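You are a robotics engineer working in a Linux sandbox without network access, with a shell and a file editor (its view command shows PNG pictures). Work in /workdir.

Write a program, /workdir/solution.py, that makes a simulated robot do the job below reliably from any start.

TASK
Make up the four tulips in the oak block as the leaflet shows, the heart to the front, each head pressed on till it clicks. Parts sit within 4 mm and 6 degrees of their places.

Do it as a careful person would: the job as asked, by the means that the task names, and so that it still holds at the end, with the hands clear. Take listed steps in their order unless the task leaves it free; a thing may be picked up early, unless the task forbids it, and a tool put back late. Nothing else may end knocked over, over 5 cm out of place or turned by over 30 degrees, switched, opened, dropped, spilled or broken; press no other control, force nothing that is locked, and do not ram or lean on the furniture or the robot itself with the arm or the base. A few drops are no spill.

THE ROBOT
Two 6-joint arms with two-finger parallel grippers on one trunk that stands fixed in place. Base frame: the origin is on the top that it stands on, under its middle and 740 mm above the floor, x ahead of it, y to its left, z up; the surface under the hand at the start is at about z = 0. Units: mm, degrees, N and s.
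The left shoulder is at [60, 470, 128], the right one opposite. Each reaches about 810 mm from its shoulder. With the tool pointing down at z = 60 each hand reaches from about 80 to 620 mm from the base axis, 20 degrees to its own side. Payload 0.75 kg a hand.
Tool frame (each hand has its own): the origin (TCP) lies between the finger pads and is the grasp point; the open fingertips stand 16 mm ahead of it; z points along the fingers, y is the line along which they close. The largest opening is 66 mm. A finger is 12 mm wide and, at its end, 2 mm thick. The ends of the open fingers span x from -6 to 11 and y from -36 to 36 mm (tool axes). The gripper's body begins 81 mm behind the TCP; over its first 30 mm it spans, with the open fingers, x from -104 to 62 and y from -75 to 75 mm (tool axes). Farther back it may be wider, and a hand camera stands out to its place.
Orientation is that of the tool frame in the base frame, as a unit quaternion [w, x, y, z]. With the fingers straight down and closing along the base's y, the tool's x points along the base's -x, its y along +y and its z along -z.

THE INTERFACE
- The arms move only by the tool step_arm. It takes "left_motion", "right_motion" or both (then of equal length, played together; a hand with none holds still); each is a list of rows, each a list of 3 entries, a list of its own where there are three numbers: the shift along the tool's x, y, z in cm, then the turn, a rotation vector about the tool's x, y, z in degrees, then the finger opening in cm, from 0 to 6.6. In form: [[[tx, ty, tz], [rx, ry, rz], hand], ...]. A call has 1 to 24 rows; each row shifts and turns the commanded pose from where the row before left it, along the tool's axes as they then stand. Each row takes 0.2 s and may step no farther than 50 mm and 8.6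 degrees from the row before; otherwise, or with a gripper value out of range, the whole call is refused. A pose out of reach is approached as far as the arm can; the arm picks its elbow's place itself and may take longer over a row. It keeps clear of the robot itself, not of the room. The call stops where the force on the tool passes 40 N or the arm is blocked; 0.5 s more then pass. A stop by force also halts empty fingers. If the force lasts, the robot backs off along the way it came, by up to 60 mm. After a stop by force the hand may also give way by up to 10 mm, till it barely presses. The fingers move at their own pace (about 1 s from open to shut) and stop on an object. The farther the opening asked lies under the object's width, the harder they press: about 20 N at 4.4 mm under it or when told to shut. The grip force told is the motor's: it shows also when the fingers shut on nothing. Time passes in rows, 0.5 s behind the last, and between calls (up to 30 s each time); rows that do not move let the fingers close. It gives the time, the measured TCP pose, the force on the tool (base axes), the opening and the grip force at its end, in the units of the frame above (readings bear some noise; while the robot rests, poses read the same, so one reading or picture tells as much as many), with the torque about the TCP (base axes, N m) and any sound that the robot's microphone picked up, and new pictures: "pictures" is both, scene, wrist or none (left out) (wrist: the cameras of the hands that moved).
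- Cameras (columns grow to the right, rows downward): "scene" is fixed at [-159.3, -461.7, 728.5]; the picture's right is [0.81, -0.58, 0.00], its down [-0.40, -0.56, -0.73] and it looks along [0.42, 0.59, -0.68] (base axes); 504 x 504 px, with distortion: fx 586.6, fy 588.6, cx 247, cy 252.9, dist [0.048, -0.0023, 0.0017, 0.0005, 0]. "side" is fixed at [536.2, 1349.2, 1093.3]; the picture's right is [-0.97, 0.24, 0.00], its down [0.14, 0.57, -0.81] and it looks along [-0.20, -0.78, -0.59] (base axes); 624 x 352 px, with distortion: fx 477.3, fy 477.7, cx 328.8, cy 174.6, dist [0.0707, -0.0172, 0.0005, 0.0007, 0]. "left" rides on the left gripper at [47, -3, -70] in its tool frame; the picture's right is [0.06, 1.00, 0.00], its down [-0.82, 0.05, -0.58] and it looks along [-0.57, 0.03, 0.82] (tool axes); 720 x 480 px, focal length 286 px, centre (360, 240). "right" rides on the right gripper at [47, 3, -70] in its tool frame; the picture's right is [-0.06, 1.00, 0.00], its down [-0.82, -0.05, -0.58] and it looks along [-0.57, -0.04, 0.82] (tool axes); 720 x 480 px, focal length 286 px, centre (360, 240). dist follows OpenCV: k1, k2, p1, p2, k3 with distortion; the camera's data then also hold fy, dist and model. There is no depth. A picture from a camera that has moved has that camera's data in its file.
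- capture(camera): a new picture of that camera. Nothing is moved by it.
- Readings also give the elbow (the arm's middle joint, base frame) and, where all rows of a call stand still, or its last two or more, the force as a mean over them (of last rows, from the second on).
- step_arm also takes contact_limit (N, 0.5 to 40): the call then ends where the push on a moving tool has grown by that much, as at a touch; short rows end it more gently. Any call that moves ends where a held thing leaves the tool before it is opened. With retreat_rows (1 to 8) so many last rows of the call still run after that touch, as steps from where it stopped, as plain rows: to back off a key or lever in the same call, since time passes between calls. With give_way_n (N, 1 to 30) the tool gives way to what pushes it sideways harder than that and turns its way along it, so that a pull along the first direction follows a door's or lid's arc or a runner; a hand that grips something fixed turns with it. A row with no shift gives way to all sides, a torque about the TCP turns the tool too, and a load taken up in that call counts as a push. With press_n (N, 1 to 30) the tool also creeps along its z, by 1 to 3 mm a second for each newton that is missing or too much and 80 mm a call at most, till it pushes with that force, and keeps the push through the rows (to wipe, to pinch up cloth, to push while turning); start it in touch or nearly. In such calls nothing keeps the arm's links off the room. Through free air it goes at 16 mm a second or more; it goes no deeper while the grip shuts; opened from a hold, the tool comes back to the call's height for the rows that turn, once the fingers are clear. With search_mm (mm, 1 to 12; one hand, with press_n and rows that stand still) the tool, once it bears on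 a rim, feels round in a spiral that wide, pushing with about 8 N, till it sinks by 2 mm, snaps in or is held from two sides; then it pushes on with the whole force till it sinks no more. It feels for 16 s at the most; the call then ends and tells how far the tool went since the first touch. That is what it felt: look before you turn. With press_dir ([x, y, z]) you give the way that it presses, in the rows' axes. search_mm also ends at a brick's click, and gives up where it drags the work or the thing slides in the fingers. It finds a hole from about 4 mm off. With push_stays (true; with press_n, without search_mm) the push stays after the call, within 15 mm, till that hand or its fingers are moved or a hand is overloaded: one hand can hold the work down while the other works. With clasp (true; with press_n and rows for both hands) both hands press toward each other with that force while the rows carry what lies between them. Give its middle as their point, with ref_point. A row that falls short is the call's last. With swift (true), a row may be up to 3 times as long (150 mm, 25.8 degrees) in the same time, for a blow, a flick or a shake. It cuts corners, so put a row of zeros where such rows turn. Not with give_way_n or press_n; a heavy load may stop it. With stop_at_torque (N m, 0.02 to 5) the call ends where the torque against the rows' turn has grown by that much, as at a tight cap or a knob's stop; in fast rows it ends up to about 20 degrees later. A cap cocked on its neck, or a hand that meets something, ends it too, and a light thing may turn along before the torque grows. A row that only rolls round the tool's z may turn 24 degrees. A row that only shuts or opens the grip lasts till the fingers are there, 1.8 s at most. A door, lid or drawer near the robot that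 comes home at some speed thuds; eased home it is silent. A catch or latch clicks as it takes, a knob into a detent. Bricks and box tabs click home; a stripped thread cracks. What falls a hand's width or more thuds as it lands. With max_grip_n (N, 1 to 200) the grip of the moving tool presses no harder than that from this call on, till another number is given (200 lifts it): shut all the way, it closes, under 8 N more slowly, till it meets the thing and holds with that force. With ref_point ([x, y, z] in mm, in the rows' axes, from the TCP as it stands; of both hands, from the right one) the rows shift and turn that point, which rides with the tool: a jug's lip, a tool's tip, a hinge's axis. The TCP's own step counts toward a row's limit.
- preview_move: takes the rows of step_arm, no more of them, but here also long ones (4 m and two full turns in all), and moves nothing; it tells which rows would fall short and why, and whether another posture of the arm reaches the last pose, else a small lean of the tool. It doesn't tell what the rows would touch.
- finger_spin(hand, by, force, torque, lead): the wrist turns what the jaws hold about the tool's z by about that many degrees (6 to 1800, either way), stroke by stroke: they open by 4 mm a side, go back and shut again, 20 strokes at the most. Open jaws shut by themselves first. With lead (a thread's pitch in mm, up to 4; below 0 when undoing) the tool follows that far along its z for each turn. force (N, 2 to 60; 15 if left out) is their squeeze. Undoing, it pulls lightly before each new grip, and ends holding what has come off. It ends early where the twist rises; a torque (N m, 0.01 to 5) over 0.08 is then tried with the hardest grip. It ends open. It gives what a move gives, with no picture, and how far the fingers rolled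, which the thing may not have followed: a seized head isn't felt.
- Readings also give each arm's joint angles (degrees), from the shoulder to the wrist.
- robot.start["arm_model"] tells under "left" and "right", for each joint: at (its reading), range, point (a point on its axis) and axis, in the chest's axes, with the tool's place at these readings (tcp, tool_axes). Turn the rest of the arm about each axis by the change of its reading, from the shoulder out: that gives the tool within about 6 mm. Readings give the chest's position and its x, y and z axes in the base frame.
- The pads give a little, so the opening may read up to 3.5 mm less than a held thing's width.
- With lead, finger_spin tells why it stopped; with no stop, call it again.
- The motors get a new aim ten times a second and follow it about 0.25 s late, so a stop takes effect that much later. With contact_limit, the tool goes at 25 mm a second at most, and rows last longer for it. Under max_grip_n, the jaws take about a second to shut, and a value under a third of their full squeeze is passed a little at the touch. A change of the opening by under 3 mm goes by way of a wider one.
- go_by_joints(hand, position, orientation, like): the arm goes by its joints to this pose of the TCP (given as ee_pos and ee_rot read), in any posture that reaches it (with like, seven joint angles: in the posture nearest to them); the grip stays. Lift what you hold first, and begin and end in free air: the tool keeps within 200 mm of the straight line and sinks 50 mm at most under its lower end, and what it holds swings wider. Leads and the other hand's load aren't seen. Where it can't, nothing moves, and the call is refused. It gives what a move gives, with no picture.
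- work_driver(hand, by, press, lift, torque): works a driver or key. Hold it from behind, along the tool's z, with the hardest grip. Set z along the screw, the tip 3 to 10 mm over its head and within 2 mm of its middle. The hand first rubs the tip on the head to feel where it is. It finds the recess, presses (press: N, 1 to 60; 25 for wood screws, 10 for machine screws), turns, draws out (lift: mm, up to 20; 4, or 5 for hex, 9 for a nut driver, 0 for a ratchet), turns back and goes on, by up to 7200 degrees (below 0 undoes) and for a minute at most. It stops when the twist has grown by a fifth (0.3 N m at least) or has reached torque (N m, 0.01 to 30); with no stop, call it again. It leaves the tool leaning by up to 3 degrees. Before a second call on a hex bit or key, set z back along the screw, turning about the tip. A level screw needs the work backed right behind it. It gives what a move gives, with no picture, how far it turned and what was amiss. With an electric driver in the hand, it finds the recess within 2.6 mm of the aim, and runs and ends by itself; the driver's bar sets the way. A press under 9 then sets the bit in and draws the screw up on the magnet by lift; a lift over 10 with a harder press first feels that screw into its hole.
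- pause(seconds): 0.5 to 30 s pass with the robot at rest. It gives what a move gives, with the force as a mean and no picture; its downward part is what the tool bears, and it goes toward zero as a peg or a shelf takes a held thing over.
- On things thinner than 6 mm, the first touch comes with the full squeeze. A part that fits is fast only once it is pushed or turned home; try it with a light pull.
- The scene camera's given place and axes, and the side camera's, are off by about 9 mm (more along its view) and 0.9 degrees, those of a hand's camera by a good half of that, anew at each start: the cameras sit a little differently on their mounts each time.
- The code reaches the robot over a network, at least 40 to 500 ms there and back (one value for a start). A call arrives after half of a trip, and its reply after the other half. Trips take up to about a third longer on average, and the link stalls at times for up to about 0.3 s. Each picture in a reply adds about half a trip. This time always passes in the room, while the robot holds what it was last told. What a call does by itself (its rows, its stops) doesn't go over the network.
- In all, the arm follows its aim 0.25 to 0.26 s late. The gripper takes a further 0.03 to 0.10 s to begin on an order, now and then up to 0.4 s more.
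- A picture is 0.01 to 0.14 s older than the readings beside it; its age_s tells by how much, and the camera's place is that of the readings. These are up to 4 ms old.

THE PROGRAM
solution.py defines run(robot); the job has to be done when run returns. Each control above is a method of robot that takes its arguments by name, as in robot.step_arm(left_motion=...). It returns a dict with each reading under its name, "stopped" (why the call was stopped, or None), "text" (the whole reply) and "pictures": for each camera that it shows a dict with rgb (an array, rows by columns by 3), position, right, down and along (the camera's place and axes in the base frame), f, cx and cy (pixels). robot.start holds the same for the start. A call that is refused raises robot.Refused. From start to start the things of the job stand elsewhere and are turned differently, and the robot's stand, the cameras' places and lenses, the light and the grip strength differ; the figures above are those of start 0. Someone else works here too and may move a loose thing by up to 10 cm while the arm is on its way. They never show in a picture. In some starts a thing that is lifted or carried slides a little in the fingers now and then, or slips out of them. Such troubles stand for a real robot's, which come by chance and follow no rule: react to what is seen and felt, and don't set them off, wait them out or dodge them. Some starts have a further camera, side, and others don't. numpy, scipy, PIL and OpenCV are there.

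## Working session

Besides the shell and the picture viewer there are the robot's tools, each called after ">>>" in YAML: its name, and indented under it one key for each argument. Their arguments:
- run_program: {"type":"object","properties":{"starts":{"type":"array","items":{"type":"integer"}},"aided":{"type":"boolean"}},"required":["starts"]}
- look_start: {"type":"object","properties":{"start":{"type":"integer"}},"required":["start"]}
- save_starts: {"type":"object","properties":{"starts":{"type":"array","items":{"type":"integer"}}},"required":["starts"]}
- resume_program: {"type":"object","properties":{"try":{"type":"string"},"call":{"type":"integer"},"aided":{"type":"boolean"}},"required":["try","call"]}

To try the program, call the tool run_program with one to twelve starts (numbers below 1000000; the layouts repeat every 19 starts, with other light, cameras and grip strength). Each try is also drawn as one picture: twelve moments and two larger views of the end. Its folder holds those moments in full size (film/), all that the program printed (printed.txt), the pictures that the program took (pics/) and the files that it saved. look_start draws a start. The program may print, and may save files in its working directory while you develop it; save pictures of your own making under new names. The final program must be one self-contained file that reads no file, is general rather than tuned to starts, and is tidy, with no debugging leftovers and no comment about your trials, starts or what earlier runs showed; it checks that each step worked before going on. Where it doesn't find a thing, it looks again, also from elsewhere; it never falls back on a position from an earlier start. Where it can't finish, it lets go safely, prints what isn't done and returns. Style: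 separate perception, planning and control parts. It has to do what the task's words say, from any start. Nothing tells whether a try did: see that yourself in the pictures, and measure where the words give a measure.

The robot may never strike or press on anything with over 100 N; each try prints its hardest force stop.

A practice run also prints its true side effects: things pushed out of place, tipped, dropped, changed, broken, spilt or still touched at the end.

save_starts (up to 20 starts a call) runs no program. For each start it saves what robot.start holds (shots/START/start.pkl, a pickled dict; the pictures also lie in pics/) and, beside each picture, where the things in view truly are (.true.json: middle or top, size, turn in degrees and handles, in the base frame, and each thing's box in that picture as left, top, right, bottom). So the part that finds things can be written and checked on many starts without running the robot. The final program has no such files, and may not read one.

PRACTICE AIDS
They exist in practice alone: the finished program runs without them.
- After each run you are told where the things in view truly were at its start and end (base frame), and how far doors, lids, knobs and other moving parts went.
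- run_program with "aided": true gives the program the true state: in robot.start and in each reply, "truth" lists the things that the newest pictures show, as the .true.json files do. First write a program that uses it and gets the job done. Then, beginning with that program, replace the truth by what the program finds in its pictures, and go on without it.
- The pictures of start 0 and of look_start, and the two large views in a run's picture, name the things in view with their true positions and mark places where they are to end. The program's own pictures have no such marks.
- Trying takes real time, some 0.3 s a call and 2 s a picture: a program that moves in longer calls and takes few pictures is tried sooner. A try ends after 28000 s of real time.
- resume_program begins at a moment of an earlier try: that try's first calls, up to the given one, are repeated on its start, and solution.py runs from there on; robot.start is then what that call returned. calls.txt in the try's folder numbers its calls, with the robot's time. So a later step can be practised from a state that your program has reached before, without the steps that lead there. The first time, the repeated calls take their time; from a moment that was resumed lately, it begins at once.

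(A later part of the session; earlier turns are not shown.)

```bash
cd /workdir && sed -n 330,622p w/s3_planning.py
```

```text
            for h, p, s, d in itertools.product(heights, range(0, 181, 15), np.arange(-180.0, 180.0, 11.25), depths)]


def backed(tool, distance):
    return tool @ frame(origin=-Z * distance)


def best_grasp(space, part, grasps, to_beat, later_cost):
    """The score and the grasp with the most room and the least cost, now and later; None unless it beats a score."""
    options = []
    for grasp in grasps:
        tool = part.pose @ hand_on(grasp)
        joints = space.model.reach(tool) if tool[2, 2] < -0.45 and abs(tool[2, 1]) < 0.5 else None
        if joints is not None:
            options.append((grasp.cost + 3 * abs(tool[2, 1]) + max(0.0, abs(joints[3]) - 70) / 40 + max(0.0, 52 - joints[2]) / 7, grasp, tool))
    best = None
    for cost, grasp, tool in sorted(options, key=lambda option: option[0]):
        needed = max(-1.0, to_beat + cost)
        if needed >= 4.0:
            break
        poses = [backed(tool, distance) for distance in (0, 8, 16, 26, 38, 50)] + [shifted(tool, Z * z) for z in (22, 45)]
        room = min(4.0, space.room(poses, needed))
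        if room > needed:
            score = room - 2.0 * max(0.0, 1.0 - room) - cost - later_cost(grasp)
            if score > to_beat:
                to_beat, best = score, (score, grasp)
    return best


# A place for a part: the frame of the hole's mouth or the pin's tip, how far below it the part's foot must
# get and should get, the heading that the part should have (or None), and from how high up to watch it.
Seat = namedtuple("Seat", "pose least most heading elevation")
# A way onto a seat: the tool's pose with the part's foot at the seat, and how much deeper it has room to go.
Way = namedtuple("Way", "cost tool depth")
HOVER, RETREAT = 14.0, 24.0


def seat_for(part, block, number):
    """The seat of a stem, a leaf or a head at one hole of the block."""
    hole, rise = frame(origin=place(block, HOLES[number])), STEM_LENGTHS[number] - HOLE_DEPTH
    if isinstance(part, Stem):
        return Seat(hole, 11.0, HOLE_DEPTH - 4.0, None, 38.0)
    if isinstance(part, Leaf):
        return Seat(shifted(hole, Z * rise), 18.0, rise - 2.0, bearing(block[:3, 0]) + LEAF_DIRECTIONS[number], 8.0)
    return Seat(shifted(hole, Z * rise), SOCKET_HEIGHT + 2.0, SOCKET_HEIGHT + 2.0, None, 5.0)


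def final_pose(part, seat):
    depth = HOLE_DEPTH if isinstance(part, Stem) else PIN_LENGTH if isinstance(part, Head) else seat.pose[2, 3] - BLOCK_TOP
    return seat.pose @ flat_frame(0.0, 0.0, seat.heading or 0.0, -depth)


def ways_onto(space, seat, held, spacing=6):
    """Yields the ways in which the hand can put what it holds on a seat, let go and draw back."""

    def room(tool, depth, distances=(0.0, RETREAT)):
        return space.room([backed(shifted(tool, -Z * depth), distance) for distance in distances], 1.0)

    for spin in range(-180, 180, spacing):
        tool = flat_frame(*seat.pose[:2, 3], spin, seat.pose[2, 3]) @ inverse(held)
        above = space.room([shifted(tool, Z * gap) for gap in (0.0, HOVER, 2 * HOVER)], 1.0)
        if above > 1.0 and room(tool, seat.least) > 1.0:
            depths = np.linspace(seat.least, seat.most, int((seat.most - seat.least) / (1.5 * spacing)) + 2)[1:]
            depth = max(itertools.takewhile(lambda depth: room(tool, depth) > 1.5, depths), default=seat.least)
            joints = space.model.reach(tool)
            cost = (min((seat.most - depth) / 8, 6.0) + 6.0 - min(above, room(tool, (seat.least + depth) / 2), 6.0)
                    + (room(tool, depth, (40.0, 60.0)) < 1.0) * 2.0
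                    + max(0.0, abs(joints[3]) - 80) / 30 + max(0.0, 60 - joints[2]) / 4 + max(0.0, 32 - joints[4]) / 8)
            yield Way(cost + (0.0 if seat.heading is None else abs(wrap(spin - seat.heading)) / 50), tool, depth)


def collar_hand(foot, azimuth, pitch):
    """The tool pose that holds the collar of a leaf on its stem."""
    return shifted(hand_on(Grasp(9.5, pitch, azimuth, 12.0, 0.0)), foot)


def strokes_within(low, high, direction, angle):
    """The hand's first and last azimuth in each of the strokes that turn a leaf from a direction by an angle.

    Fingers that close on the collar's flats bring the leaf into line with them, so strokes begin there if they can.
    """
    strokes, (start, end) = [], (low, high) if angle > 0 else (high, low)
    while not strokes or abs(angle) > 0.1:
        flats = [azimuth for azimuth in direction + COLLAR_FLATS * np.arange(-15.5, 16.0) if low <= azimuth <= high]
        first = max(flats, key=lambda flat: min(abs(end - flat), abs(angle)) - 0.01 * abs(flat - (low + high) / 2), default=start)
        if abs(end - first) < min(abs(angle) - 0.1, (high - low) / 4):
            first = start
        step = math.copysign(min(abs(angle), abs(end - first)), angle)
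        strokes.append((first, first + step))
        direction, angle = direction + step, angle - step
    return strokes


def best_swing(space, foot, direction, angle):
    """The cost, the pitch and the strokes of the best way to turn a leaf from a direction by an angle."""
    options, azimuths = [], np.arange(-88.0, 272.0, 4.0)
    for pitch in (48.0, 54.0, 60.0, 65.0):
        free = [space.room([backed(collar_hand(foot, azimuth, pitch), distance) for distance in (0.0, RETREAT)], 2.0) > 2.0
                for azimuth in azimuths]
        for is_free, run in itertools.groupby(zip(free, azimuths), key=lambda pair: pair[0]):
            run = [azimuth for _, azimuth in run]
            if is_free and len(run) > 2:
                strokes = strokes_within(run[0], run[-1], direction, angle)
                unsure = off_flats(strokes[-1][1] - direction - angle) > 1.0
                straight = max(0.0, 50.0 - min(space.model.reach(collar_hand(foot, azimuth, pitch))[2] for azimuth in (run[0], run[-1])))
                options.append((len(strokes) / 2 + 3.0 * unsure + 20.0 / (run[-1] - run[0]) + straight / 20, pitch, strokes))
    return min(options, default=None)


class Planner:
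    """Plans how parts get to their seats, with the other arm out of the way. whim() is added to the costs."""

    def __init__(self, models, scene, block, whim=lambda: 0.0):
        self.models, self.scene, self.block, self.whim = models, scene, block, whim

    def space(self, model, opening, ignore=(), extra=NO_BALLS):
        return Space(model, self.scene.obstacles(ignore, extra), opening)

    def pick(self, parts, seat=None, grasps=None):
        """The best arm, part and grasp, of those with which a part can be put on the seat."""
        options, grasps = [], grasps or grasps_for(parts[0], -(seat and seat.heading or 0.0))
        for model, part in itertools.product(self.models, parts):
            at_seat = self.space(model, part.width + 10.0, [part.name])

            @functools.cache
            def seat_cost(height, pitch, depth):
                held = inverse(hand_on(Grasp(height, pitch, 0.0, depth, 0.0)))
                return min((way.cost / 3 for way in ways_onto(at_seat, seat._replace(heading=None), held, 12)), default=1e4)

            far = length(model.shoulder - part.last_seen) / 150
            best = best_grasp(self.space(model, part.width + 14.0), part, [grasp._replace(cost=grasp.cost + self.whim()) for grasp in grasps],
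                              max((option[0] + far for option in options), default=-1e3),
                              lambda grasp: seat_cost(grasp.height, grasp.pitch, grasp.depth) if seat else 0.0)
            if best:
                options.append((best[0] - far, model, part, best[1]))
        if not options:
            raise NoRoom(f"there is no room to grasp the {parts[0].name}")
        note("grasp", [(option[0], option[1].side, option[2].name, list(option[3])) for option in options[-1:]])
        return options[-1][1:]

    def laying(self, model, part, held):
        """The tool pose that has a held part low over a clear place on the table, crosswise to the robot if it can be."""
        space, things = self.space(model, part.width + 10.0), self.scene.obstacles(["table"])
        spots = box_corners(range(170, 431, 20), range(-200, 201, 20), [15.0])
        costs = length(spots - (260.0, -60.0 * model.mirror, 15.0)) / 6 - np.minimum(things.gaps(balls(spots, 0.0)), 90.0)
        options = []
        for k, azimuth, pitch in itertools.product(spread_out(spots, costs, 40.0, 10, 1e3), range(-180, 180, 20), range(-45, 61, 15)):
            tool = frame(hand_axes(azimuth, pitch))
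            bulk, hand = place_balls(tool @ held, part.bulk), place_balls(tool, space.hand.balls)
            lift = max((bulk[:, 3] - bulk[:, 2]).max(), (hand[:, 3] - hand[:, 2]).max() + 2.5)
            shift = np.r_[spots[k, :2] - bulk[:, :2].mean(0), lift]
            gap = things.gaps(bulk + np.r_[shift, 0.0]).min()
            if gap > 8.0:
                cost = bulk[:, 2].mean() + lift + (costs[k] - min(gap, 50.0)) / 4 + abs(pitch) / 15 + 25.0 * abs((tool @ held)[0, 2])
                options.append((cost + self.whim(), shifted(tool, shift)))
        for _, tool in sorted(options, key=lambda option: option[0]):
            if space.room([tool, backed(tool, RETREAT), shifted(tool, Z * 45)], 1.0) > 1.0:
                return tool
        raise NoRoom(f"there is no room to put the {part.name} down")

    def fitting(self, model, part, held, seat):
        """The best way onto a seat that the other hand can watch, and some poses to watch it from."""
        watcher, seen = next(other for other in self.models if other is not model), self.scene.obstacles(["block"])
        for way in sorted(ways_onto(self.space(model, part.width + 10.0), seat, held), key=lambda way: way.cost + self.whim())[:12]:
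            high, low = shifted(way.tool, Z * 2 * HOVER), shifted(way.tool, -Z * way.depth)
            swept = [arm_balls(model, model.reach(pose, model.SPARE), part.width + 10.0, place_balls(held, part.bulk))
                     for pose in (high, way.tool, between(way.tool, low, 0.5), low)]
            watches = watching_poses(self.space(watcher, WIDE_OPEN, extra=np.vstack(swept)), seat, model,
                                     shifted(way.tool, Z * HOVER / 2), part.width, seen, self.block[:3, 0])
            watches = list(itertools.islice(watches, 3))
            if watches:
                return way, watches
        raise NoRoom(f"there is no room to fit the {part.name}")

    def swings(self, leaf, foot, direction, angle):
        """For each arm that can turn a threaded leaf: the cost, the arm, the pitch and the strokes."""
        options = [(best_swing(self.space(model, leaf.width + 11.0, [leaf.name]), foot, direction, angle), model) for model in self.models]
        if not any(best for best, _ in options):
            raise NoRoom(f"there is no room to turn the {leaf.name}")
        return [(best[0] + self.whim(), model, *best[1:]) for best, model in options if best]


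def rehearse(models, scene, block, stems, leaves, heads):
    """For how many of the parts there would be no plan, with the block at this pose."""
    planner, done = Planner(models, copy.deepcopy(scene), block), []
    planner.scene.put_block(block)
    for number, parts in [(k, [stems[k]]) for k in STEM_ORDER] + [(k, leaves) for k in LEAF_ORDER] + [(k, [heads[k]]) for k in HEAD_ORDER]:
        parts = [part for part in parts if part.pose is not None and part not in done]
        try:
            if parts:
                seat = seat_for(parts[0], block, number)
                model, part, grasp = planner.pick(parts, seat)
                planner.scene.drop(part.name)
                planner.fitting(model, part, inverse(hand_on(grasp)), seat)
                planner.scene.put_part(part, final_pose(part, seat))
                if isinstance(part, Leaf):
                    planner.swings(part, final_pose(part, seat)[:3, 3], seat.heading, 0.0)
        except Trouble as trouble:
            note("rehearsal", block[:2, 3], len(done), str(trouble))
            break
        done.append(part if parts else None)
    return 3 * len(HOLES) - len(done)


# The block is turned between the shut fingers of both hands. A hold tells at which end (+1 or -1 along
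# the block) the left hand is, and which hand, if any, is rolled by half a turn.
Hold = namedtuple("Hold", "left_end rolled")
BLOCK_PLACE = np.array([352.0, 5.0])


def end_hand(block, hold, side, pitch, gap=0.0):
    """The tool pose at which the back of a finger bears on the top edge of one end of the block."""
    end = hold.left_end if side == "left" else -hold.left_end
    axes = hand_axes(bearing(block[:3, 0] * hold.left_end) - 90.0, pitch, 180.0 if hold.rolled == side else 0.0)
    return frame(axes, place(block, (end * (BLOCK_HALF[0] + 9.0 + gap), 0.0, BLOCK_TOP))) @ frame(origin=(-PAD_MIDDLE, 0.0, 2.0))


class BlockPlanner:
    """Searches a grid of the block's poses for a way to bring it, heart to the front, where both arms can work."""

    STEPS = np.array([12.0, 12.0, 7.5])
    HOLDS = [Hold(end, rolled) for end in (1, -1) for rolled in (None, "left", "right")]

    def __init__(self, spaces, obstacles, block):
        self.spaces, self.obstacles, self.block = spaces, obstacles, block
        # Places at which not all parts could be fitted.
        self.shunned = []
        rim = np.vstack([rectangle(*BLOCK_HALF), rim_of(rectangle(*BLOCK_HALF), 10.0)[0]])
        self.rim = balls(np.vstack([rim + Z * 5, rim + Z * 30]), 0.0)
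        self.first = 0, 0, round(wrap(bearing(block[:3, 0]) - HEART_TO_FRONT) / self.STEPS[2]) % 48
        self.gap, self.pitches = functools.cache(self.gap), functools.cache(self.pitches)
        self.least = min(6.0, self.gap(self.first) - 1.0)

    def pose(self, cell):
        return flat_frame(*(np.r_[self.block[:2, 3], HEART_TO_FRONT] + cell * self.STEPS))

    def gap(self, cell):
        return self.obstacles.gaps(place_balls(self.pose(cell), self.rim)).min()

    def pitches(self, cell, hold):
        """The least pitches at which the hands have room at the ends of the block, or None."""
        block, found = self.pose(cell), []
        if block[1, 0] * hold.left_end < -0.3:
            return None
        for space in self.spaces:
            tools = ((pitch, *(end_hand(block, hold, space.model.side, pitch, gap) for gap in (0.0, 8.0)))
                     for pitch in (0, 10, 20, 30, -12, -24, 40))
            found.append(next((pitch for pitch, on, off in tools if space.room([backed(off, 32), off, on], 2.0) > 2.0), None))
            if found[-1] is None:
                return None
        return found

    def unfitness(self, cell):
        """How ill a cell suits the rest of the job."""
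        spot = self.pose(cell)[:2, 3]
        shunned = sum(max(0.0, 1.0 - length(spot - other) / 28.0) * 140.0 for other in self.shunned)
        return length((spot - BLOCK_PLACE) * (0.7, 1.0)) + 2.0 * max(0.0, 16.0 - self.gap(cell)) + shunned

    def search(self):
        """The cells and holds from the block's pose to the best place that it can be brought to."""
        x, y = np.rint((BLOCK_PLACE - self.block[:2, 3]) / self.STEPS[:2]).astype(int)
        places = sorted(((x + i, y + j, 0) for i in range(-12, 10) for j in range(-6, 14)), key=self.unfitness)
        goal = next((cell for cell in places if self.gap(cell) > self.least and any(self.pitches(cell, hold) for hold in self.HOLDS)), places[0])

        def still_to_go(cell):
            return 1.6 * (12.0 * (abs(cell[0] - goal[0]) + abs(cell[1] - goal[1])) + 15.0 * min(cell[2], 48 - cell[2]))

        queue, done = [(0.0, 0.0, k, ((self.first, hold),)) for k, hold in enumerate(self.HOLDS)], {}
        numbers = itertools.count(len(queue))
        while queue and len(done) < 4000:
            _, cost, _, way = heapq.heappop(queue)
            cell, hold = way[-1]
            if way[-1] in done or self.gap(cell) < self.least or not self.pitches(cell, hold):
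                continue
            done[way[-1]] = way
            if cell == goal:
                break
            cost += max(0.0, 20.0 - self.gap(cell)) + max(map(abs, self.pitches(cell, hold))) / 5
            moves = [((cell[0] + i, cell[1] + j, (cell[2] + k) % 48), hold, length(np.multiply((i, j, k), (12, 12, 15))))
                     for i, j, k in itertools.product((-1, 0, 1), repeat=3)]
            for next_cell, next_hold, price in moves + [(cell, other, 120.0) for other in self.HOLDS]:
                if (next_cell, next_hold) not in done:
                    heapq.heappush(queue, (cost + price + still_to_go(next_cell), cost + price, next(numbers), way + ((next_cell, next_hold),)))
        ways = [way for (cell, _), way in done.items() if cell[2] == 0]
        if not ways:
            raise NoRoom("there is no room to turn the block")
        return min(ways, key=lambda way: self.unfitness(way[-1][0]) + len(way) / 100)

    def first_stroke(self, way):
        """The first hold of a way, and the block's poses and the hands' pitches while it lasts."""
        hold = way[0][1]
        cells = [cell for cell, _ in itertools.takewhile(lambda step: step[1] == hold, way)]
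        return hold, [(self.pose(cell), self.pitches(cell, hold)) for cell in cells]
```

```bash
cd /workdir && cat w/s4_control.py w/dev.py
```

```text
# =============================================================================================
# Control: soft, sticky joints under a controller that takes steps of the tool
# =============================================================================================

class Arm:
    """One arm: where it is, what it was last told, and what it carries."""

    # How far the command must lead a joint to move it against friction, and its N m per degree.
    FRICTION = np.array([0.12, 0.85, 0.35, 0.04, 0.1, 0.0])
    STIFFNESS = np.array([2.5, 4.8, 5.3, 1.1, 1.25, 0.5])
    # How far a joint gives way to gravity, in degrees for a N m.
    DROOP = np.array([0.0, -0.28, 0.0, 0.7, 0.4, 0.0])
    # The controller passes over very small steps unless a little roll comes with them.
    WIGGLE = np.array([0.0, 0.0, 0.0, 0.0, 0.0, 0.8])

    def __init__(self, side, start):
        self.side = side
        self.model = ArmModel(side, start)
        self.read = self.model.start_joints
        self.aim = self.read.copy()
        self.opening = self.width = WIDE_OPEN
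        self.squeeze = 200.0
        self.sag, self.trend = np.array([0.0, -1.3, 0.0, 0.0, 0.0, 0.0]), np.zeros(6)
        self.part, self.held, self.source = None, None, None
        self.force = np.zeros(3)

    @property
    def joints(self):
        return self.model.true_joints(self.read)

    @property
    def tool(self):
        return self.model.tool(self.joints)

    @property
    def load(self):
        return NO_BALLS if self.part is None else place_balls(self.held, self.part.bulk)

    @property
    def holds(self):
        """Whether the fingers still span the part that they took."""
        return self.part is not None and self.width > 0.5 * self.part.width

    @property
    def foot(self):
        """The held part's foot in the tool frame."""
        return self.held[:3, 3]

    @property
    def body(self):
        return arm_balls(self.model, self.joints, self.width, self.load)

    def strain(self, joints, force, point=(0.0, 0.0, 0.0)):
        """What to add to the command for the hand to push with this force at a point of the tool."""
        return np.degrees(force @ self.model.rates(joints, point)) / 1000.0 / self.STIFFNESS

    def rest(self, read):
        """The command under which the joints stay at these read angles without strain."""
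        return read - self.sag - self.DROOP * self.model.loads(read)

    def aims_along(self, path):
        """Commands that take the joints along a path of read angles, leading each against its friction."""
        aims = []
        for before, after in zip([self.read] + path, path):
            ways = np.sign(after - before) * (np.abs(after - before) > 0.02)
            self.trend = np.where(ways, ways, self.trend)
            aims.append(self.rest(after) + ways * self.FRICTION)
        return aims

    def step_toward(self, goal, point, weights):
        """The best small step toward these true joint angles, for the place of a point of the tool.

        The big joints move jerkily, so they stay stuck where the wrist can make up for them.
        """
        error = goal - self.joints
        rates = np.vstack([self.model.rates(self.joints, point) * np.array(weights)[:, None],
                           0.3 * self.model.chain(self.joints)[2].T])
        options = []
        for big in itertools.product((False, True), repeat=3):
            free = np.array(big + (True,) * 3)
            step = np.zeros(6)
            step[free] = np.linalg.lstsq(rates[:, free], rates @ error, rcond=None)[0]
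            jerks = free * np.sqrt(self.FRICTION) * np.where(step * self.trend > 0, 0.07, 0.2) * length(rates.T)
            options.append((length(np.r_[rates @ (error - step), jerks]), step))
        return min(options, key=lambda option: option[0])[1]

    def rows_to(self, aim):
        """Rows that take the command to these read angles, none longer than a row may be."""
        before, after = self.model.chain(self.aim)[0], self.model.chain(aim)[0]
        step = inverse(before) @ after
        rotation = turn_vector(step)
        if length(step[:3, 3]) > 48 or length(rotation) > 8.4 or np.abs(aim - self.aim).max() > 16:
            return self.rows_to((self.aim + aim) / 2) + self.rows_to(aim)
        self.aim = aim
        return [[(step[:3, 3] / 10).tolist(), rotation.tolist(), self.opening / 10]]


class Rig:
    """Both arms and their cameras."""

    def __init__(self, robot, scene):
        self.robot, self.scene = robot, scene
        self.left, self.right = Arm("left", robot.start), Arm("right", robot.start)
        self.arms = self.left, self.right
        self.models = self.left.model, self.right.model
        self.snaps = 0

    def other(self, arm):
        return self.right if arm is self.left else self.left

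    def arm_of(self, model):
        return self.left if model is self.left.model else self.right

    def take_in(self, reply):
        for arm in self.arms:
            arm.read = arm.model.joints_in(reply)
            arm.width = reply[arm.side + "_gripper_width"]
            arm.force = np.array(reply[arm.side + "_force"])
        self.snaps += any(line.startswith("heard") and ("snap" in line or "click" in line) for line in reply["text"].splitlines())
        return reply

    def send(self, aims, **options):
        """Plays lists of commands, by arm, together."""
        rows = {arm: [] for arm in aims}
        for k in range(max(map(len, aims.values()))):
            for arm, some in aims.items():
                rows[arm] += arm.rows_to(some[min(k, len(some) - 1)])
            for arm in aims:
                rows[arm] += arm.rows_to(arm.aim) * (max(map(len, rows.values())) - len(rows[arm]))
        for k in range(0, max(map(len, rows.values())), 24):
            motions = {arm.side + "_motion": some[k:k + 24] for arm, some in rows.items()}
            reply = self.take_in(self.robot.step_arm(**motions, **options))
            if reply["stopped"] or "now the measured one" in reply["text"]:
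                for arm in aims:
                    arm.aim = arm.read.copy()
                self.take_in(self.robot.pause(seconds=1.5))
                raise Trouble(reply["stopped"] or "an arm fell short")

    def follow(self, arm, path, learn=0.0):
        """Takes an arm along true joint angles; learn is the share of its miss that is put down to sag."""
        path = [arm.model.read_joints(joints) for joints in path]
        last = path[-1] - ([arm.read] + path)[-2]
        aims, rest = arm.aims_along(path), arm.rest(path[-1])
        self.send({arm: aims + [aim + arm.WIGGLE * way for aim in (aims[-1], rest) for way in (1, -1)] + [rest]})
        NOTES.append((LOG[-1]["n"], "follow", arm.side, path[-1], arm.read, last, arm.sag.copy(), learn, len(path)))
        telling = (np.abs(last) > 0.02) | (np.arange(6) > 2)
        arm.sag += learn * telling * np.clip(arm.read - path[-1], -1.0, 1.0)

    def carry(self, poses, forces):
        """Takes both tools through lists of poses together, each pushing with its list of forces."""
        aims = {}
        for arm in self.arms:
            path = [arm.model.read_joints(self.joints_for(arm, pose)) for pose in poses[arm]]
            some = [aim + arm.strain(joints, force) for aim, joints, force in zip(arm.aims_along(path), path, forces[arm])]
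            aims[arm] = some + [some[-1] + arm.WIGGLE, some[-1]]
        self.send(aims)

    def space(self, arm, opening=None, load=None, ignore=(), other=None):
        """The arm's room. other stands for the other arm's body where that is to be elsewhere."""
        obstacles = self.scene.obstacles(ignore, self.other(arm).body if other is None else other)
        return Space(arm.model, obstacles, arm.width if opening is None else opening,
                     arm.load if load is None else load)

    def joints_for(self, arm, pose):
        joints = arm.model.reach(pose, arm.model.SPARE)
        if joints is None:
            raise Trouble(f"the {arm.side} arm can't reach a pose")
        return joints

    def travel(self, arm, pose):
        """Goes to a pose by any free path."""
        self.follow(arm, self.space(arm).route(arm.joints, self.joints_for(arm, pose)), 0.5)

    def visit(self, arm, poses):
        """Goes to each of these poses to which there is a path, and yields there."""
        for pose in poses:
            try:
                self.travel(arm, pose)
            except NoRoom:
                continue
            yield pose

    def park(self, arm):
        """Takes a hand out of the other's way."""
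        side = 1.0 if arm is self.left else -1.0
        pose = frame(hand_axes(-30 * side, 0), (260.0, 370.0 * side, 270.0))
        if length(arm.tool[:3, 3] - pose[:3, 3]) > 40:
            self.travel(arm, pose)

    def line(self, arm, poses, pace):
        """The joint path that takes the tool through the poses in straight steps of this length."""
        path = []
        for a, b in zip([arm.tool] + list(poses), poses):
            span = max(length(b[:3, 3] - a[:3, 3]), 2.5 * length(turn_vector(inverse(a) @ b)))
            shares = np.linspace(0, 1, int(span / pace) + 2)[1:]
            path += [self.joints_for(arm, between(a, b, share)) for share in shares]
        return path

    def slide(self, arm, *poses, pace=12.0, learn=0.7):
        self.follow(arm, self.line(arm, poses, pace), learn)

    def draw_back(self, arm, ignore):
        """Draws an open hand straight back from a part, as far as there is room."""
        distance = self.space(arm, ignore=[ignore.name]).retreat(arm.tool)
        self.slide(arm, backed(arm.tool, 12.0), backed(arm.tool, distance), pace=9.0)

    def nudge(self, arm, pose, point, weights=(1.0, 1.0, 0.4), learn=0.5):
        """One small move that brings a point of the tool toward where this pose has it."""
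        self.follow(arm, [arm.joints + arm.step_toward(self.joints_for(arm, pose), point, weights)], learn)

    def settle(self, arm, pose, within, point=(0.0, 0.0, 0.0), weights=(1.0, 1.0, 0.4), tries=5):
        """Nudges the joints until a point of the tool is where this pose has it."""
        for _ in range(tries):
            note("settle", place(arm.tool, point) - place(pose, point))
            if length((place(pose, point) - place(arm.tool, point)) * weights) < within:
                return
            self.nudge(arm, pose, point, weights)

    def rub(self, arm, point, radius):
        """Circles a point of the tool by the wrist alone, and keeps up whatever push there is."""
        rates = arm.tool[:3, :3].T @ arm.model.rates(arm.joints, point)[:, 3:5]
        steps = [np.linalg.lstsq(rates, heading(60 * k) * (1.5, 1.0, 0.0) * radius, rcond=None)[0] for k in range(12)]
        self.send({arm: [arm.aim + np.r_[0.0, 0.0, 0.0, step, 0.0] for step in steps] + [arm.aim] * 2})

    def press(self, arm, most, deepest):
        """Presses the held part straight down, harder and harder, until it snaps or has sunk so far."""
        snaps, rest, start = self.snaps, arm.aim, place(arm.tool, arm.foot)
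        for force in np.arange(2.5, most + 0.1, 2.5):
            gone = place(arm.tool, arm.foot) - start
            if self.snaps > snaps or -gone[2] > deepest:
                break
            rest = rest + arm.step_toward(self.joints_for(arm, shifted(arm.tool, gone * (-0.7, -0.7, 0.0))), arm.foot, (1.0, 1.0, 0.7))
            aim = rest + arm.strain(arm.joints, -Z * force, arm.foot)
            self.send({arm: [aim + arm.WIGGLE, aim]})
            note("press", force, place(arm.tool, arm.foot) - start, arm.force, self.snaps - snaps)

    def relax(self, arm):
        self.send({arm: [(arm.aim + arm.rest(arm.read)) / 2] + [arm.rest(arm.read)] * 2})

    def grip(self, arm, opening, force=200.0):
        """Moves the fingers alone and returns the opening that they come to."""
        if (opening, force) != (arm.opening, arm.squeeze):
            arm.opening, arm.squeeze = float(opening), force
            self.send({arm: [arm.aim] * 2}, max_grip_n=force)
        return arm.width

    def prepare(self, arm, opening=WIDE_OPEN):
        """Gets an empty hand ready for work: the other one out of its way, its fingers set where they have room to move."""
        self.park(self.other(arm))
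        spaces = [self.space(arm, width) for width in np.linspace(arm.width, opening, 4)]
        if opening != arm.opening and min(space.clearance(arm.joints) for space in spaces) < 8.0:
            poses = (shifted(backed(arm.tool, back), Z * up) for up in (30, 60, 100, 150) for back in (0, 40))
            if next(self.visit(arm, (pose for pose in poses if min(space.room([pose]) for space in spaces) > 15.0)), None) is None:
                self.park(arm)
        self.grip(arm, opening)

    def look(self, *arms):
        """New pictures from the cameras of these arms, at rest."""
        still = {arm.side + "_motion": arm.rows_to(arm.aim) for arm in arms}
        reply = self.take_in(self.robot.step_arm(pictures="wrist", **still))
        hands = {arm: [place(arm.tool, solid) for solid in hand_solids(arm.width)] for arm in self.arms}
        views = [View(arm.model, reply, hands[self.other(arm)]) for arm in arms]
        return views if len(arms) > 1 else views[0]


import os, pickle, time, traceback
np.set_printoptions(precision=2, suppress=True, linewidth=170)
LOG = []
class Spy:
    def __init__(s, robot):
        s.robot, s.start, s.Refused, s.n = robot, robot.start, robot.Refused, 0
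        s.keep(robot.start, 'start', {})
    def keep(s, r, name, kw):
        d = dict(r); d['pictures'] = {k: {a: b for a, b in p.items() if a != 'rgb'} for k, p in r.get('pictures', {}).items()}
        d.update(n=s.n, call=name, kw={k: v for k, v in kw.items() if not k.endswith('motion')}, wall=time.time(), cpu=time.process_time())
        for p in r.get('pictures', {}).values(): p['n'] = s.n
        LOG.append(d); Spy.last = r
        for t in r.get('truth') or []: TRUTH.setdefault(t['name'], []).append((s.n, t))
    def __getattr__(s, name):
        def call(**kw):
            if os.path.exists('/workdir/STOP') or os.path.exists('STOP') or time.time() - LOG[0]['wall'] > 20000: raise RuntimeError('stopped by hand')
            r = getattr(s.robot, name)(**kw); s.n += 1; s.keep(r, name, kw); return r
        return call
TRUTH = {}
NOTES = []
def _short(v):
    if isinstance(v, np.ndarray) and v.shape == (4, 4): return 'T%s z%s x%s' % (v[:3, 3].round(1), v[:3, 2].round(2), v[:3, 0].round(2))
    if isinstance(v, float): return '%.2f' % v
    if isinstance(v, (list, tuple)): return '[' + ', '.join(map(_short, v)) + ']'
    return str(v)
def note(*a):
    n = LOG[-1]['n'] if LOG else -1
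    NOTES.append((n,) + tuple(tuple(x) if hasattr(x, '_fields') else x for x in a))
    with open('notes.txt', 'a') as f: f.write('%d t%.0f %s\n' % (n, next((r['time_s'] for r in LOG[::-1] if 'time_s' in r), 0), ' '.join(map(_short, a))))
def savelog():
    pickle.dump(dict(log=LOG, notes=NOTES), open('log.pkl', 'wb'))
def start_number(): return int(os.getcwd().split('start')[-1].split('_')[0])
class _P(pickle.Pickler):
    def persistent_id(s, o):
        if isinstance(o, Spy): return '@robot'
        if isinstance(o, type) and globals().get(o.__name__) is o and o.__module__ == __name__: return o.__name__
def checkpoint(job, name):
    n = LOG[-1]['n']; note('CHECKPOINT', name)
    with open('ck_%d.pkl' % n, 'wb') as f: _P(f).dump(job)
    savelog()
def restore(robot, run, n):
    class U(pickle.Unpickler):
        def persistent_load(s, k): return robot if k == '@robot' else globals()[k]
    robot.n = n; LOG[-1]['n'] = n
    job = U(open('/workdir/runs/%s/ck_%d.pkl' % (run, n), 'rb')).load()
    note('calibrate', [], [a.model.errors.copy() for a in job.rig.arms], job.table.block)
    NOTES.append((n, 'models', [a.model.__dict__ for a in job.rig.arms]))
    return job
def tell(*names):
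    for name in names:
        L = TRUTH.get(name)
        for n, t in (L or []):
            if n == L[-1][0]: note('truth', n, name, t.get('centre'), 'yaw', t.get('yaw'), 'tilt', t.get('tilt'), t.get('foot_top_z'))
def tell_leaf(hole):
    for t in Spy.last.get('truth') or []:
        if t['name'] == 'tulip leaf' and length(np.array(t['centre'][:2]) - hole[:2, 3]) < 22: note('truth leaf', t['centre'], 'dir', wrap(t['yaw'] + 90), 'tilt', t['tilt'])
def go_on(job):
    steps = list(job.steps())
    for k, (name, step, *arguments) in list(enumerate(steps))[job.done:]:
        try: job.persist(step, *arguments); job.done = k + 1; checkpoint(job, name)
        except Trouble as trouble: print('Stopped', name, trouble); break
    job.clear_hands()
STEM_NAMES = ['short stem', 'longest stem', 'long stem', 'shortest stem']
_main = globals().get('experiment') or run
def run(robot):
    try: _main(Spy(robot))
    except Exception:
        note('CRASH', traceback.format_exc()); print(traceback.format_exc()[-600:])
    finally:
        import resource; note('end cpu', time.process_time(), 'MB', resource.getrusage(0).ru_maxrss // 1024, 'wall', time.time() - LOG[0]['wall']); savelog()
```

```bash
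cd /workdir && sed -n 1,320p w/s2_parts.py
```

```text
# =============================================================================================
# Perception: the loose parts
# =============================================================================================

def outline(view, pose, solids, spacing=3.0):
    """Points on the outline that convex solids have together in a picture, and its outward normals."""
    points, pixels, normals, owners, hulls = [], [], [], [], []
    for k, solid in enumerate(solids):
        corners = view.project(place(pose, solid))
        order = cv2.convexHull(corners.astype(np.float32), returnPoints=False).ravel()
        order = np.r_[order, order[0]]
        sides = np.diff(corners[order], axis=0)
        outward = unit(sides[:, ::-1] * (1, -1))
        walked = np.r_[0.0, np.cumsum(length(sides))]
        stops = np.linspace(0.0, walked[-1], int(min(walked[-1] / spacing, 150)) + 4)[:-1] + 0.01
        side = np.minimum(np.searchsorted(walked, stops) - 1, len(sides) - 1)
        share = ((stops - walked[side]) / (length(sides[side]) + 1e-9))[:, None]
        points.append(solid[order[side]] * (1 - share) + solid[order[side + 1]] * share)
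        pixels.append(corners[order[side]] + sides[side] * share)
        normals.append(outward[side])
        owners.append(np.full(len(stops), k))
        hulls.append((outward, (outward * corners[order[:-1]]).sum(1)))
    points, pixels, normals, owners = map(np.concatenate, (points, pixels, normals, owners))
    free = view.pick(view.open, pixels) & ((place(pose, points) - view.eye) @ view.camera[:3, 2] > 20)
    for k, (outward, limits) in enumerate(hulls):
        free &= (owners == k) | (((pixels + 0.8 * normals) @ outward.T - limits).max(1) > 0)
    return points[free], normals[free]


def green_edge(inside, outside):
    """Weighs the steps from a green part to something else."""
    return np.clip(greenness(inside) / 0.04, 0, 1) * np.clip((0.08 - greenness(outside)) / 0.06, 0, 1)


def is_green(colour):
    return greenness(colour) > 0.03


def paleness(colour):
    """0 on wood and coloured things, rising to 1 on white ones."""
    brightest = colour.max(-1)
    return np.clip((colour.min(-1) / (brightest + 1.0) - 0.62) / 0.25, 0, 1) * np.clip((brightest - 70.0) / 40.0, 0, 1)


def petal_tints(colour):
    """How much pixel values have the tint of each head, from 0 to 1."""
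    red, green, blue = np.moveaxis(colour + 6.0, -1, 0)
    reddish = (green < 0.48 * red) & (blue < 0.52 * red) & (blue > 0.72 * green)
    pinkish = (blue - green > 0.02 * red) & (green < 0.91 * red) & (red > 60) & ~reddish
    yellowish = (blue < 0.45 * green + np.maximum(green - 215.0, 0.0) * 1.5) & (green > 0.66 * red) & (green < 1.03 * red)
    whitish = np.clip(2.0 * blue / np.maximum(red, green) - 1.0, 0, 1) * np.clip((red - 60.0) / 40.0, 0, 1) * ~pinkish
    return {"red": 1.0 * reddish, "pink": 1.0 * pinkish, "yellow": 1.0 * yellowish, "white": whitish}


def petal_likeness(name, colour):
    """How much pixel values look like petals of this colour, from 0 to 1. Glints and shadows count a little."""
    tints = petal_tints(colour)
    if name == "white":
        return tints[name]
    kin = 0.0 if name == "yellow" else 0.4 * (tints["red"] + tints["pink"])
    return np.maximum(np.maximum(tints[name], kin), 0.5 * paleness(colour) * (colour[..., 0] > 225))


def green_mask(view):
    """The pixels of green parts, without their glints and bores."""
    mask = cv2.morphologyEx(is_green(view.colour).astype(np.uint8), cv2.MORPH_CLOSE, np.ones((2, 2), np.uint8))
    _, labels, stats, _ = cv2.connectedComponentsWithStats(1 - mask, connectivity=4)
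    return (mask > 0) | (stats[:, cv2.CC_STAT_AREA] < 150)[labels]


class Evidence:
    """Maps, made from several pictures, by which costs(poses, probes) judges many poses of a part at once."""

    def improve(self, pose, probes, spread, pivot=None):
        """A random search round a pose; returns the best pose and its cost."""
        random = np.random.default_rng(0)
        pivot = shifted(pose, pose[:3, :3] @ probes[0, :3]) if pivot is None else pivot
        spread = np.array(spread, float)
        changes = np.zeros((1, 6))
        for shrink in (1.0, 0.6, 0.35, 0.2, 0.1):
            changes = np.vstack([changes, changes[random.integers(len(changes), size=700)]
                                 + random.normal(size=(700, 6)) * spread * shrink])
            poses = pivot @ screws(changes) @ inverse(pivot) @ pose
            costs = self.costs(poses, probes) + 0.01 * ((changes / spread) ** 2).sum(1)
            order = np.argsort(costs)
            changes = changes[order[:10]]
        return poses[order[0]], costs[order[0]]


class Petals(Evidence):
    """Maps of how much several pictures look like one head's petals."""

    AROUND = np.array([heading(angle)[:2] for angle in range(0, 360, 20)])

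    def __init__(self, views, colour):
        self.views = views
        self.maps = [np.where(view.open, petal_likeness(colour, view.colour), np.nan) for view in views]
        self.greens = [np.where(view.open, is_green(view.colour), 0.5) for view in views]
        self.tints = []
        for view in views:
            tints = petal_tints(view.colour)
            foreign = sum(tint for name, tint in tints.items() if name not in (colour, "white")) * (view.colour[..., 0] > 135)
            self.tints.append(np.where(view.open, np.minimum(2.0 * tints[colour], 1.0) - foreign, 0.4))

    def costs(self, poses, _probes=None):
        """From 0 where petals fill a head's outline and end at it, to 3 where nothing is to be seen of it."""
        axes, feet, scores = poses[:, None, :3, 2], poses[:, None, :3, 3], []
        for view, image, green, tint in zip(self.views, self.maps, self.greens, self.tints):
            sight = unit(feet + HEAD_MIDDLE * axes - view.eye)
            right = unit(np.cross(view.camera[:3, 1], sight))
            outward = self.AROUND[:, :1] * right + self.AROUND[:, 1:] * np.cross(sight, right)
            lengthwise = (outward * axes).sum(-1, keepdims=True)
            radial = outward - lengthwise * axes
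            section = BULB[(lengthwise * BULB[:, 0] + length(radial)[..., None] * BULB[:, 1]).argmax(-1)]
            rim = feet + section[..., :1] * axes + section[..., 1:] * unit(radial)
            inner, near_in, near_out, outer = (view.pick(image, view.project(rim + outward * band)) for band in (-4.5, -1.5, 1.5, 4.5))
            steps = np.clip(np.stack([inner - outer, near_in - near_out]) / 0.2, -1, 1)
            # The socket shows unless the petals are turned toward the camera.
            bare = np.clip(((sight * axes).sum(-1)[:, 0] + 0.6) / 0.3, 0, 1)
            socket = view.pick(green, view.project(feet + 2.5 * axes + 3.0 * outward[:, ::3])).mean(1)
            stain = np.clip(0.5 - view.pick(tint, view.project(rim - 8.0 * outward)).mean(1), 0, 1)
            scores.append(0.8 * np.nan_to_num(steps, nan=0.35).mean((0, 2)) + 0.2 * (bare * socket + (1 - bare) * 0.6) - stain)
        return 3.0 * (1.0 - np.mean(scores, 0))

    def seeds(self, region, count):
        """The places in a region that look most like the middle of a head."""
        grid = box_corners(np.arange(0.0, 700.0, 5.0), np.arange(-600.0, 600.0, 5.0), [0.0])
        grid = np.vstack([grid[region(grid)] + Z * height for height in (16.0, 27.0, 39.0, 60.0)])
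        scores = np.zeros(len(grid))
        for view, image, tint in zip(self.views, self.maps, self.tints):
            pixels, scales = view.project(grid)[:, None], view.focal / length(grid - view.eye)[:, None, None]
            inner, outer = (view.pick(image, pixels + scales * self.AROUND[::2] * radius) for radius in (11.0, 31.0))
            stain = np.clip(0.5 - view.pick(tint, pixels + scales * self.AROUND[::2] * 9.0).mean(1), 0, 1)
            scores += (np.nan_to_num(np.clip((inner - outer) / 0.3, -1, 1), nan=0.2).mean(1) - stain) / len(self.views)
        return grid[spread_out(grid, -scores, 20.0, count, -0.2)]


class Silhouettes(Evidence):
    """Several pictures' green masks, as maps of the distance to their outlines."""

    def __init__(self, views):
        self.views, self.maps = views, []
        for view in views:
            mask = green_mask(view)
            outside, inside = (cv2.distanceTransform(some.astype(np.uint8), cv2.DIST_L2, 5)
                               for some in (~mask, mask | ~view.open))
            self.maps.append(np.where(view.open, np.where(mask, 0.5 - inside, outside - 0.5), np.nan))

    def excess(self, centres, radii):
        """For each picture, how far balls stand out of the mask; nan where they are hidden."""
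        for view, distances in zip(self.views, self.maps):
            depths = (centres - view.eye) @ view.camera[:3, 2]
            yield view.pick(distances, view.project(centres)) * np.where(depths > 20, depths, np.nan) / view.focal + radii

    def costs(self, poses, probes):
        """How badly a part at each of these poses would fill the masks; about 0.4 if it is there."""
        centres = np.einsum("nij,kj->nki", poses[:, :3, :3], probes[:, :3]) + poses[:, None, :3, 3]
        costs = [np.where(np.isnan(excess), 1.3, np.clip(excess, 0, 4) + 0.4 * np.clip(-excess, 0, 5))
                 for excess in self.excess(centres, probes[:, 3])]
        return np.mean(costs, (0, 2))

    def seeds(self, radius, heights, region, count):
        """Places in a region where a ball of this radius fits into the masks."""
        points = []
        for view, distances in zip(self.views, self.maps):
            inside = np.nan_to_num(-distances).astype(np.float32)
            ridge = (inside >= cv2.dilate(inside, np.ones((5, 5), np.uint8)) - 0.3) & (inside > 0.4 * radius)
            pixels = np.argwhere(ridge)[:, ::-1]
            pixels = pixels[region(view.on_level(pixels, 15.0))]
            pixels = pixels[::max(1, len(pixels) // 600)]
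            points += [view.on_level(pixels, height) for height in heights]
        points = np.vstack(points)
        poses = np.tile(np.eye(4), (len(points), 1, 1))
        poses[:, :3, 3] = points
        costs = self.costs(poses, balls((0, 0, 0), radius))
        return points[spread_out(points, costs, 0.6 * radius, count, 2.5)]


def screws(sixes):
    poses = np.tile(np.eye(4), (len(sixes), 1, 1))
    poses[:, :3, :3] = Rotation.from_rotvec(sixes[:, :3], degrees=True).as_matrix()
    poses[:, :3, 3] = sixes[:, 3:]
    return poses


def spread_out(points, costs, spacing, count, limit):
    """The numbers of the cheapest points that lie apart from each other."""
    order, chosen = np.argsort(costs), []
    order = order[costs[order] < limit]
    while len(order) and len(chosen) < count:
        chosen.append(order[0])
        order = order[length(points[order] - points[order[0]]) > spacing]
    return np.array(chosen, int)


def attitudes(tilts, spacing, spins):
    """Axes that lean by each of these tilts to all sides, with each of these spins."""
    return np.array([turn(np.cross(Z, heading(side)) * tilt) @ turn(Z * spin) for tilt in tilts for spin in spins
                     for side in np.linspace(0, 360, int(360 * math.sin(math.radians(tilt)) / spacing) + 2)[1:]])


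def fit_part(views, part, pose, spread, reaches=(5, 3, 2), pivot=None):
    """Fits a part's outline to the edges in the pictures."""

    def petal_edge(inside, outside):
        return np.maximum(green_edge(inside, outside), np.clip(4 * (petal_likeness(part.colour, inside) - petal_likeness(part.colour, outside)), 0, 1))

    def observe(pose, reach):
        marks, sought = [], 0
        for view in views:
            points, normals = outline(view, pose, part.solids)
            sought += len(points)
            if len(points) and part.colour == "green":
                marks.append(find_edges(view, pose, points, normals, reach, green_edge))
            elif len(points):
                # Petals are uneven, so their marks count for less than the socket's.
                some = find_edges(view, pose, points, normals, reach + 1.5 * view.scale(pose[:3, 3]), petal_edge)
                weights = np.where(length(some.points[:, :2]) < SOCKET_RADIUS + 0.1, 1.0, 0.4 / view.scale(pose[:3, 3]))
                marks.append(some._replace(normals=some.normals * weights[:, None]))
        return marks, sought

    return fit_pose(pose, observe, spread, reaches, pivot)


def seen_twice(fit):
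    return sum(len(marks.points) > 12 for marks in fit.marks) >= 2


def around(spot, radius):
    """A test for points that lie within this distance of a spot on the table."""
    return lambda points: length(points[:, :2] - np.asarray(spot)[:2]) < radius


def find_leaves(views, region, count):
    """Looks for leaves that stand or lie in a region; returns the good fits, the best first."""
    leaf, silhouettes = Leaf(0), Silhouettes(views)
    collar = frame(origin=Z * COLLAR_HEIGHT / 2)
    seeds = silhouettes.seeds(COLLAR_RADIUS, np.arange(5.0, 60.0, 2.0), region, 25 * count)
    standing, lying = attitudes([0], 9, range(0, 360, 10)), attitudes(range(60, 111, 10), 9, range(0, 360, 24))
    signature = leaf.probes[[0, -1, -5, -6], :3]
    guesses = []
    for seed, axes in itertools.product(seeds, (standing, lying)):
        poses = np.tile(frame(origin=seed), (len(axes), 1, 1))
        poses[:, :3, :3] = axes
        poses = poses @ inverse(collar)
        for probes, keep in ((leaf.probes[-6:-4], 250), (leaf.probes, 8)):
            costs = silhouettes.costs(poses, probes)
            order = np.argsort(costs)[:keep]
            poses, costs = poses[order], costs[order]
        guesses += zip(poses, costs)

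    def distinct(guesses, spacing, most):
        keys = np.array([place(pose, signature).ravel() for pose, _ in guesses])
        return [guesses[k][0] for k in spread_out(keys, np.array([cost for _, cost in guesses]), spacing, most, 2.6)]

    def is_new(pose):
        spine = np.vstack([Z * 9, BLADE_SECTIONS[2::2, 1]])
        return all(np.sort(length(place(pose, spine)[:, None] - place(fit.pose, spine)).min(1))[1] > 7 for fit in found)

    found = []
    for _ in range(count + 2):
        tried = distinct(guesses, 14.0, 8)
        rough = [silhouettes.improve(pose, leaf.probes, [5, 5, 14, 2, 2, 2], pose @ collar) for pose in tried]
        rough = [(pose, cost) for pose, cost in rough if is_new(pose) and place(pose, leaf.bulk[:, :3])[:, 2].min() > -7]
        fits = [fit_part(views, leaf, pose, [3, 3, 6, 2, 2, 2], pivot=pose @ collar) for pose in distinct(rough, 6.0, 4)]
        for fit in sorted(fits, key=lambda fit: -fit.support):
            if fit.support > 0.55 and seen_twice(fit) and is_new(fit.pose):
                found.append(fit)
        guesses = [(pose, cost) for pose, cost in guesses if is_new(pose) and not any(pose is other for other in tried)]
        if len(found) >= count:
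            break
    return sorted(found, key=lambda fit: -fit.support)[:count]


def find_head(views, head, region):
    """Looks for a head that stands, lies or leans in a region; returns its fit or None."""
    petals, back, found = Petals(views, head.colour), frame(origin=-Z * HEAD_MIDDLE), []
    for seed, (tilts, play, rarity) in itertools.product(petals.seeds(region, 4), (
            ([0], 1.5, 0.0), ([HEAD_LYING], 2.0, 0.0), ([30, 60, 135, 175], 8.0, 0.3))):
        poses = np.array([frame(axes, seed + shift) for axes in attitudes(tilts, 18, [0]) for shift in box_corners(*[(-5, 0, 5)] * 3)]) @ back
        pose = poses[petals.costs(poses).argmin()]
        middle = place(pose, Z * HEAD_MIDDLE)
        pose, cost = petals.improve(pose, head.probes, [play, play, 10, 3, 3, 3], flat_frame(*middle[:2], 0.0, middle[2]))
        found.append((cost + rarity, pose))
    cost, pose = min(found, key=lambda pair: pair[0], default=(3.0, None))
    return Fit(pose, [], 1.0 - cost / 3.0) if cost < 1.7 else None


def trace_stem(view, pose):
    """Where the green begins and ends along a line's z axis, and how white it is beyond each end."""
    stations = np.arange(-260.0, 260.0, 0.5)
    points = place(pose, stations[:, None] * Z)
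    colours, seen = view.sample(view.colour, view.project(points)), view.shows(points)
    green = cv2.medianBlur((is_green(colours) & seen).astype(np.uint8)[None], 9)[0]
    green = cv2.morphologyEx(green[None], cv2.MORPH_CLOSE, np.ones((1, 41), np.uint8))[0]
    middle = len(stations) // 2
    first, last = middle - np.argmin(green[middle::-1]), middle + np.argmin(green[middle:])
    if first < 20 or last > len(stations) - 20 or not (seen[first - 12:first].all() and seen[last:last + 12].all()):
        return None
    whiteness = [colours[k + 2:k + 9, 2].mean() for k in (first - 10, last)]
    return stations[first], stations[last], whiteness


def green_lines(view, distances):
    """Yields the end pixels of the thin, straight green things in a picture, the plainest first."""
    inside = np.nan_to_num(-distances).astype(np.float32)
    ridge = ((inside >= cv2.dilate(inside, np.ones((3, 3), np.uint8)) - 0.6) & (inside > 0) & (inside < 7)).astype(np.uint8)
    for _ in range(10):
        lines = cv2.HoughLines(ridge, 1.5, math.radians(0.5), 35)
        if lines is None:
            return
        offset, angle = lines.reshape(-1, 2)[0]
        normal, pixels = np.array([math.cos(angle), math.sin(angle)]), np.argwhere(ridge)[:, ::-1]
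        pixels = pixels[np.abs(pixels @ normal - offset) < 2.5]
        pixels = pixels[np.argsort(pixels @ (normal[1], -normal[0]))]
        run = max(np.split(pixels, np.flatnonzero(length(np.diff(pixels, axis=0)) > 22) + 1), key=len)
        ridge[run[:, 1], run[:, 0]] = 0
        if length(run[-1] - run[0]) > 35:
```

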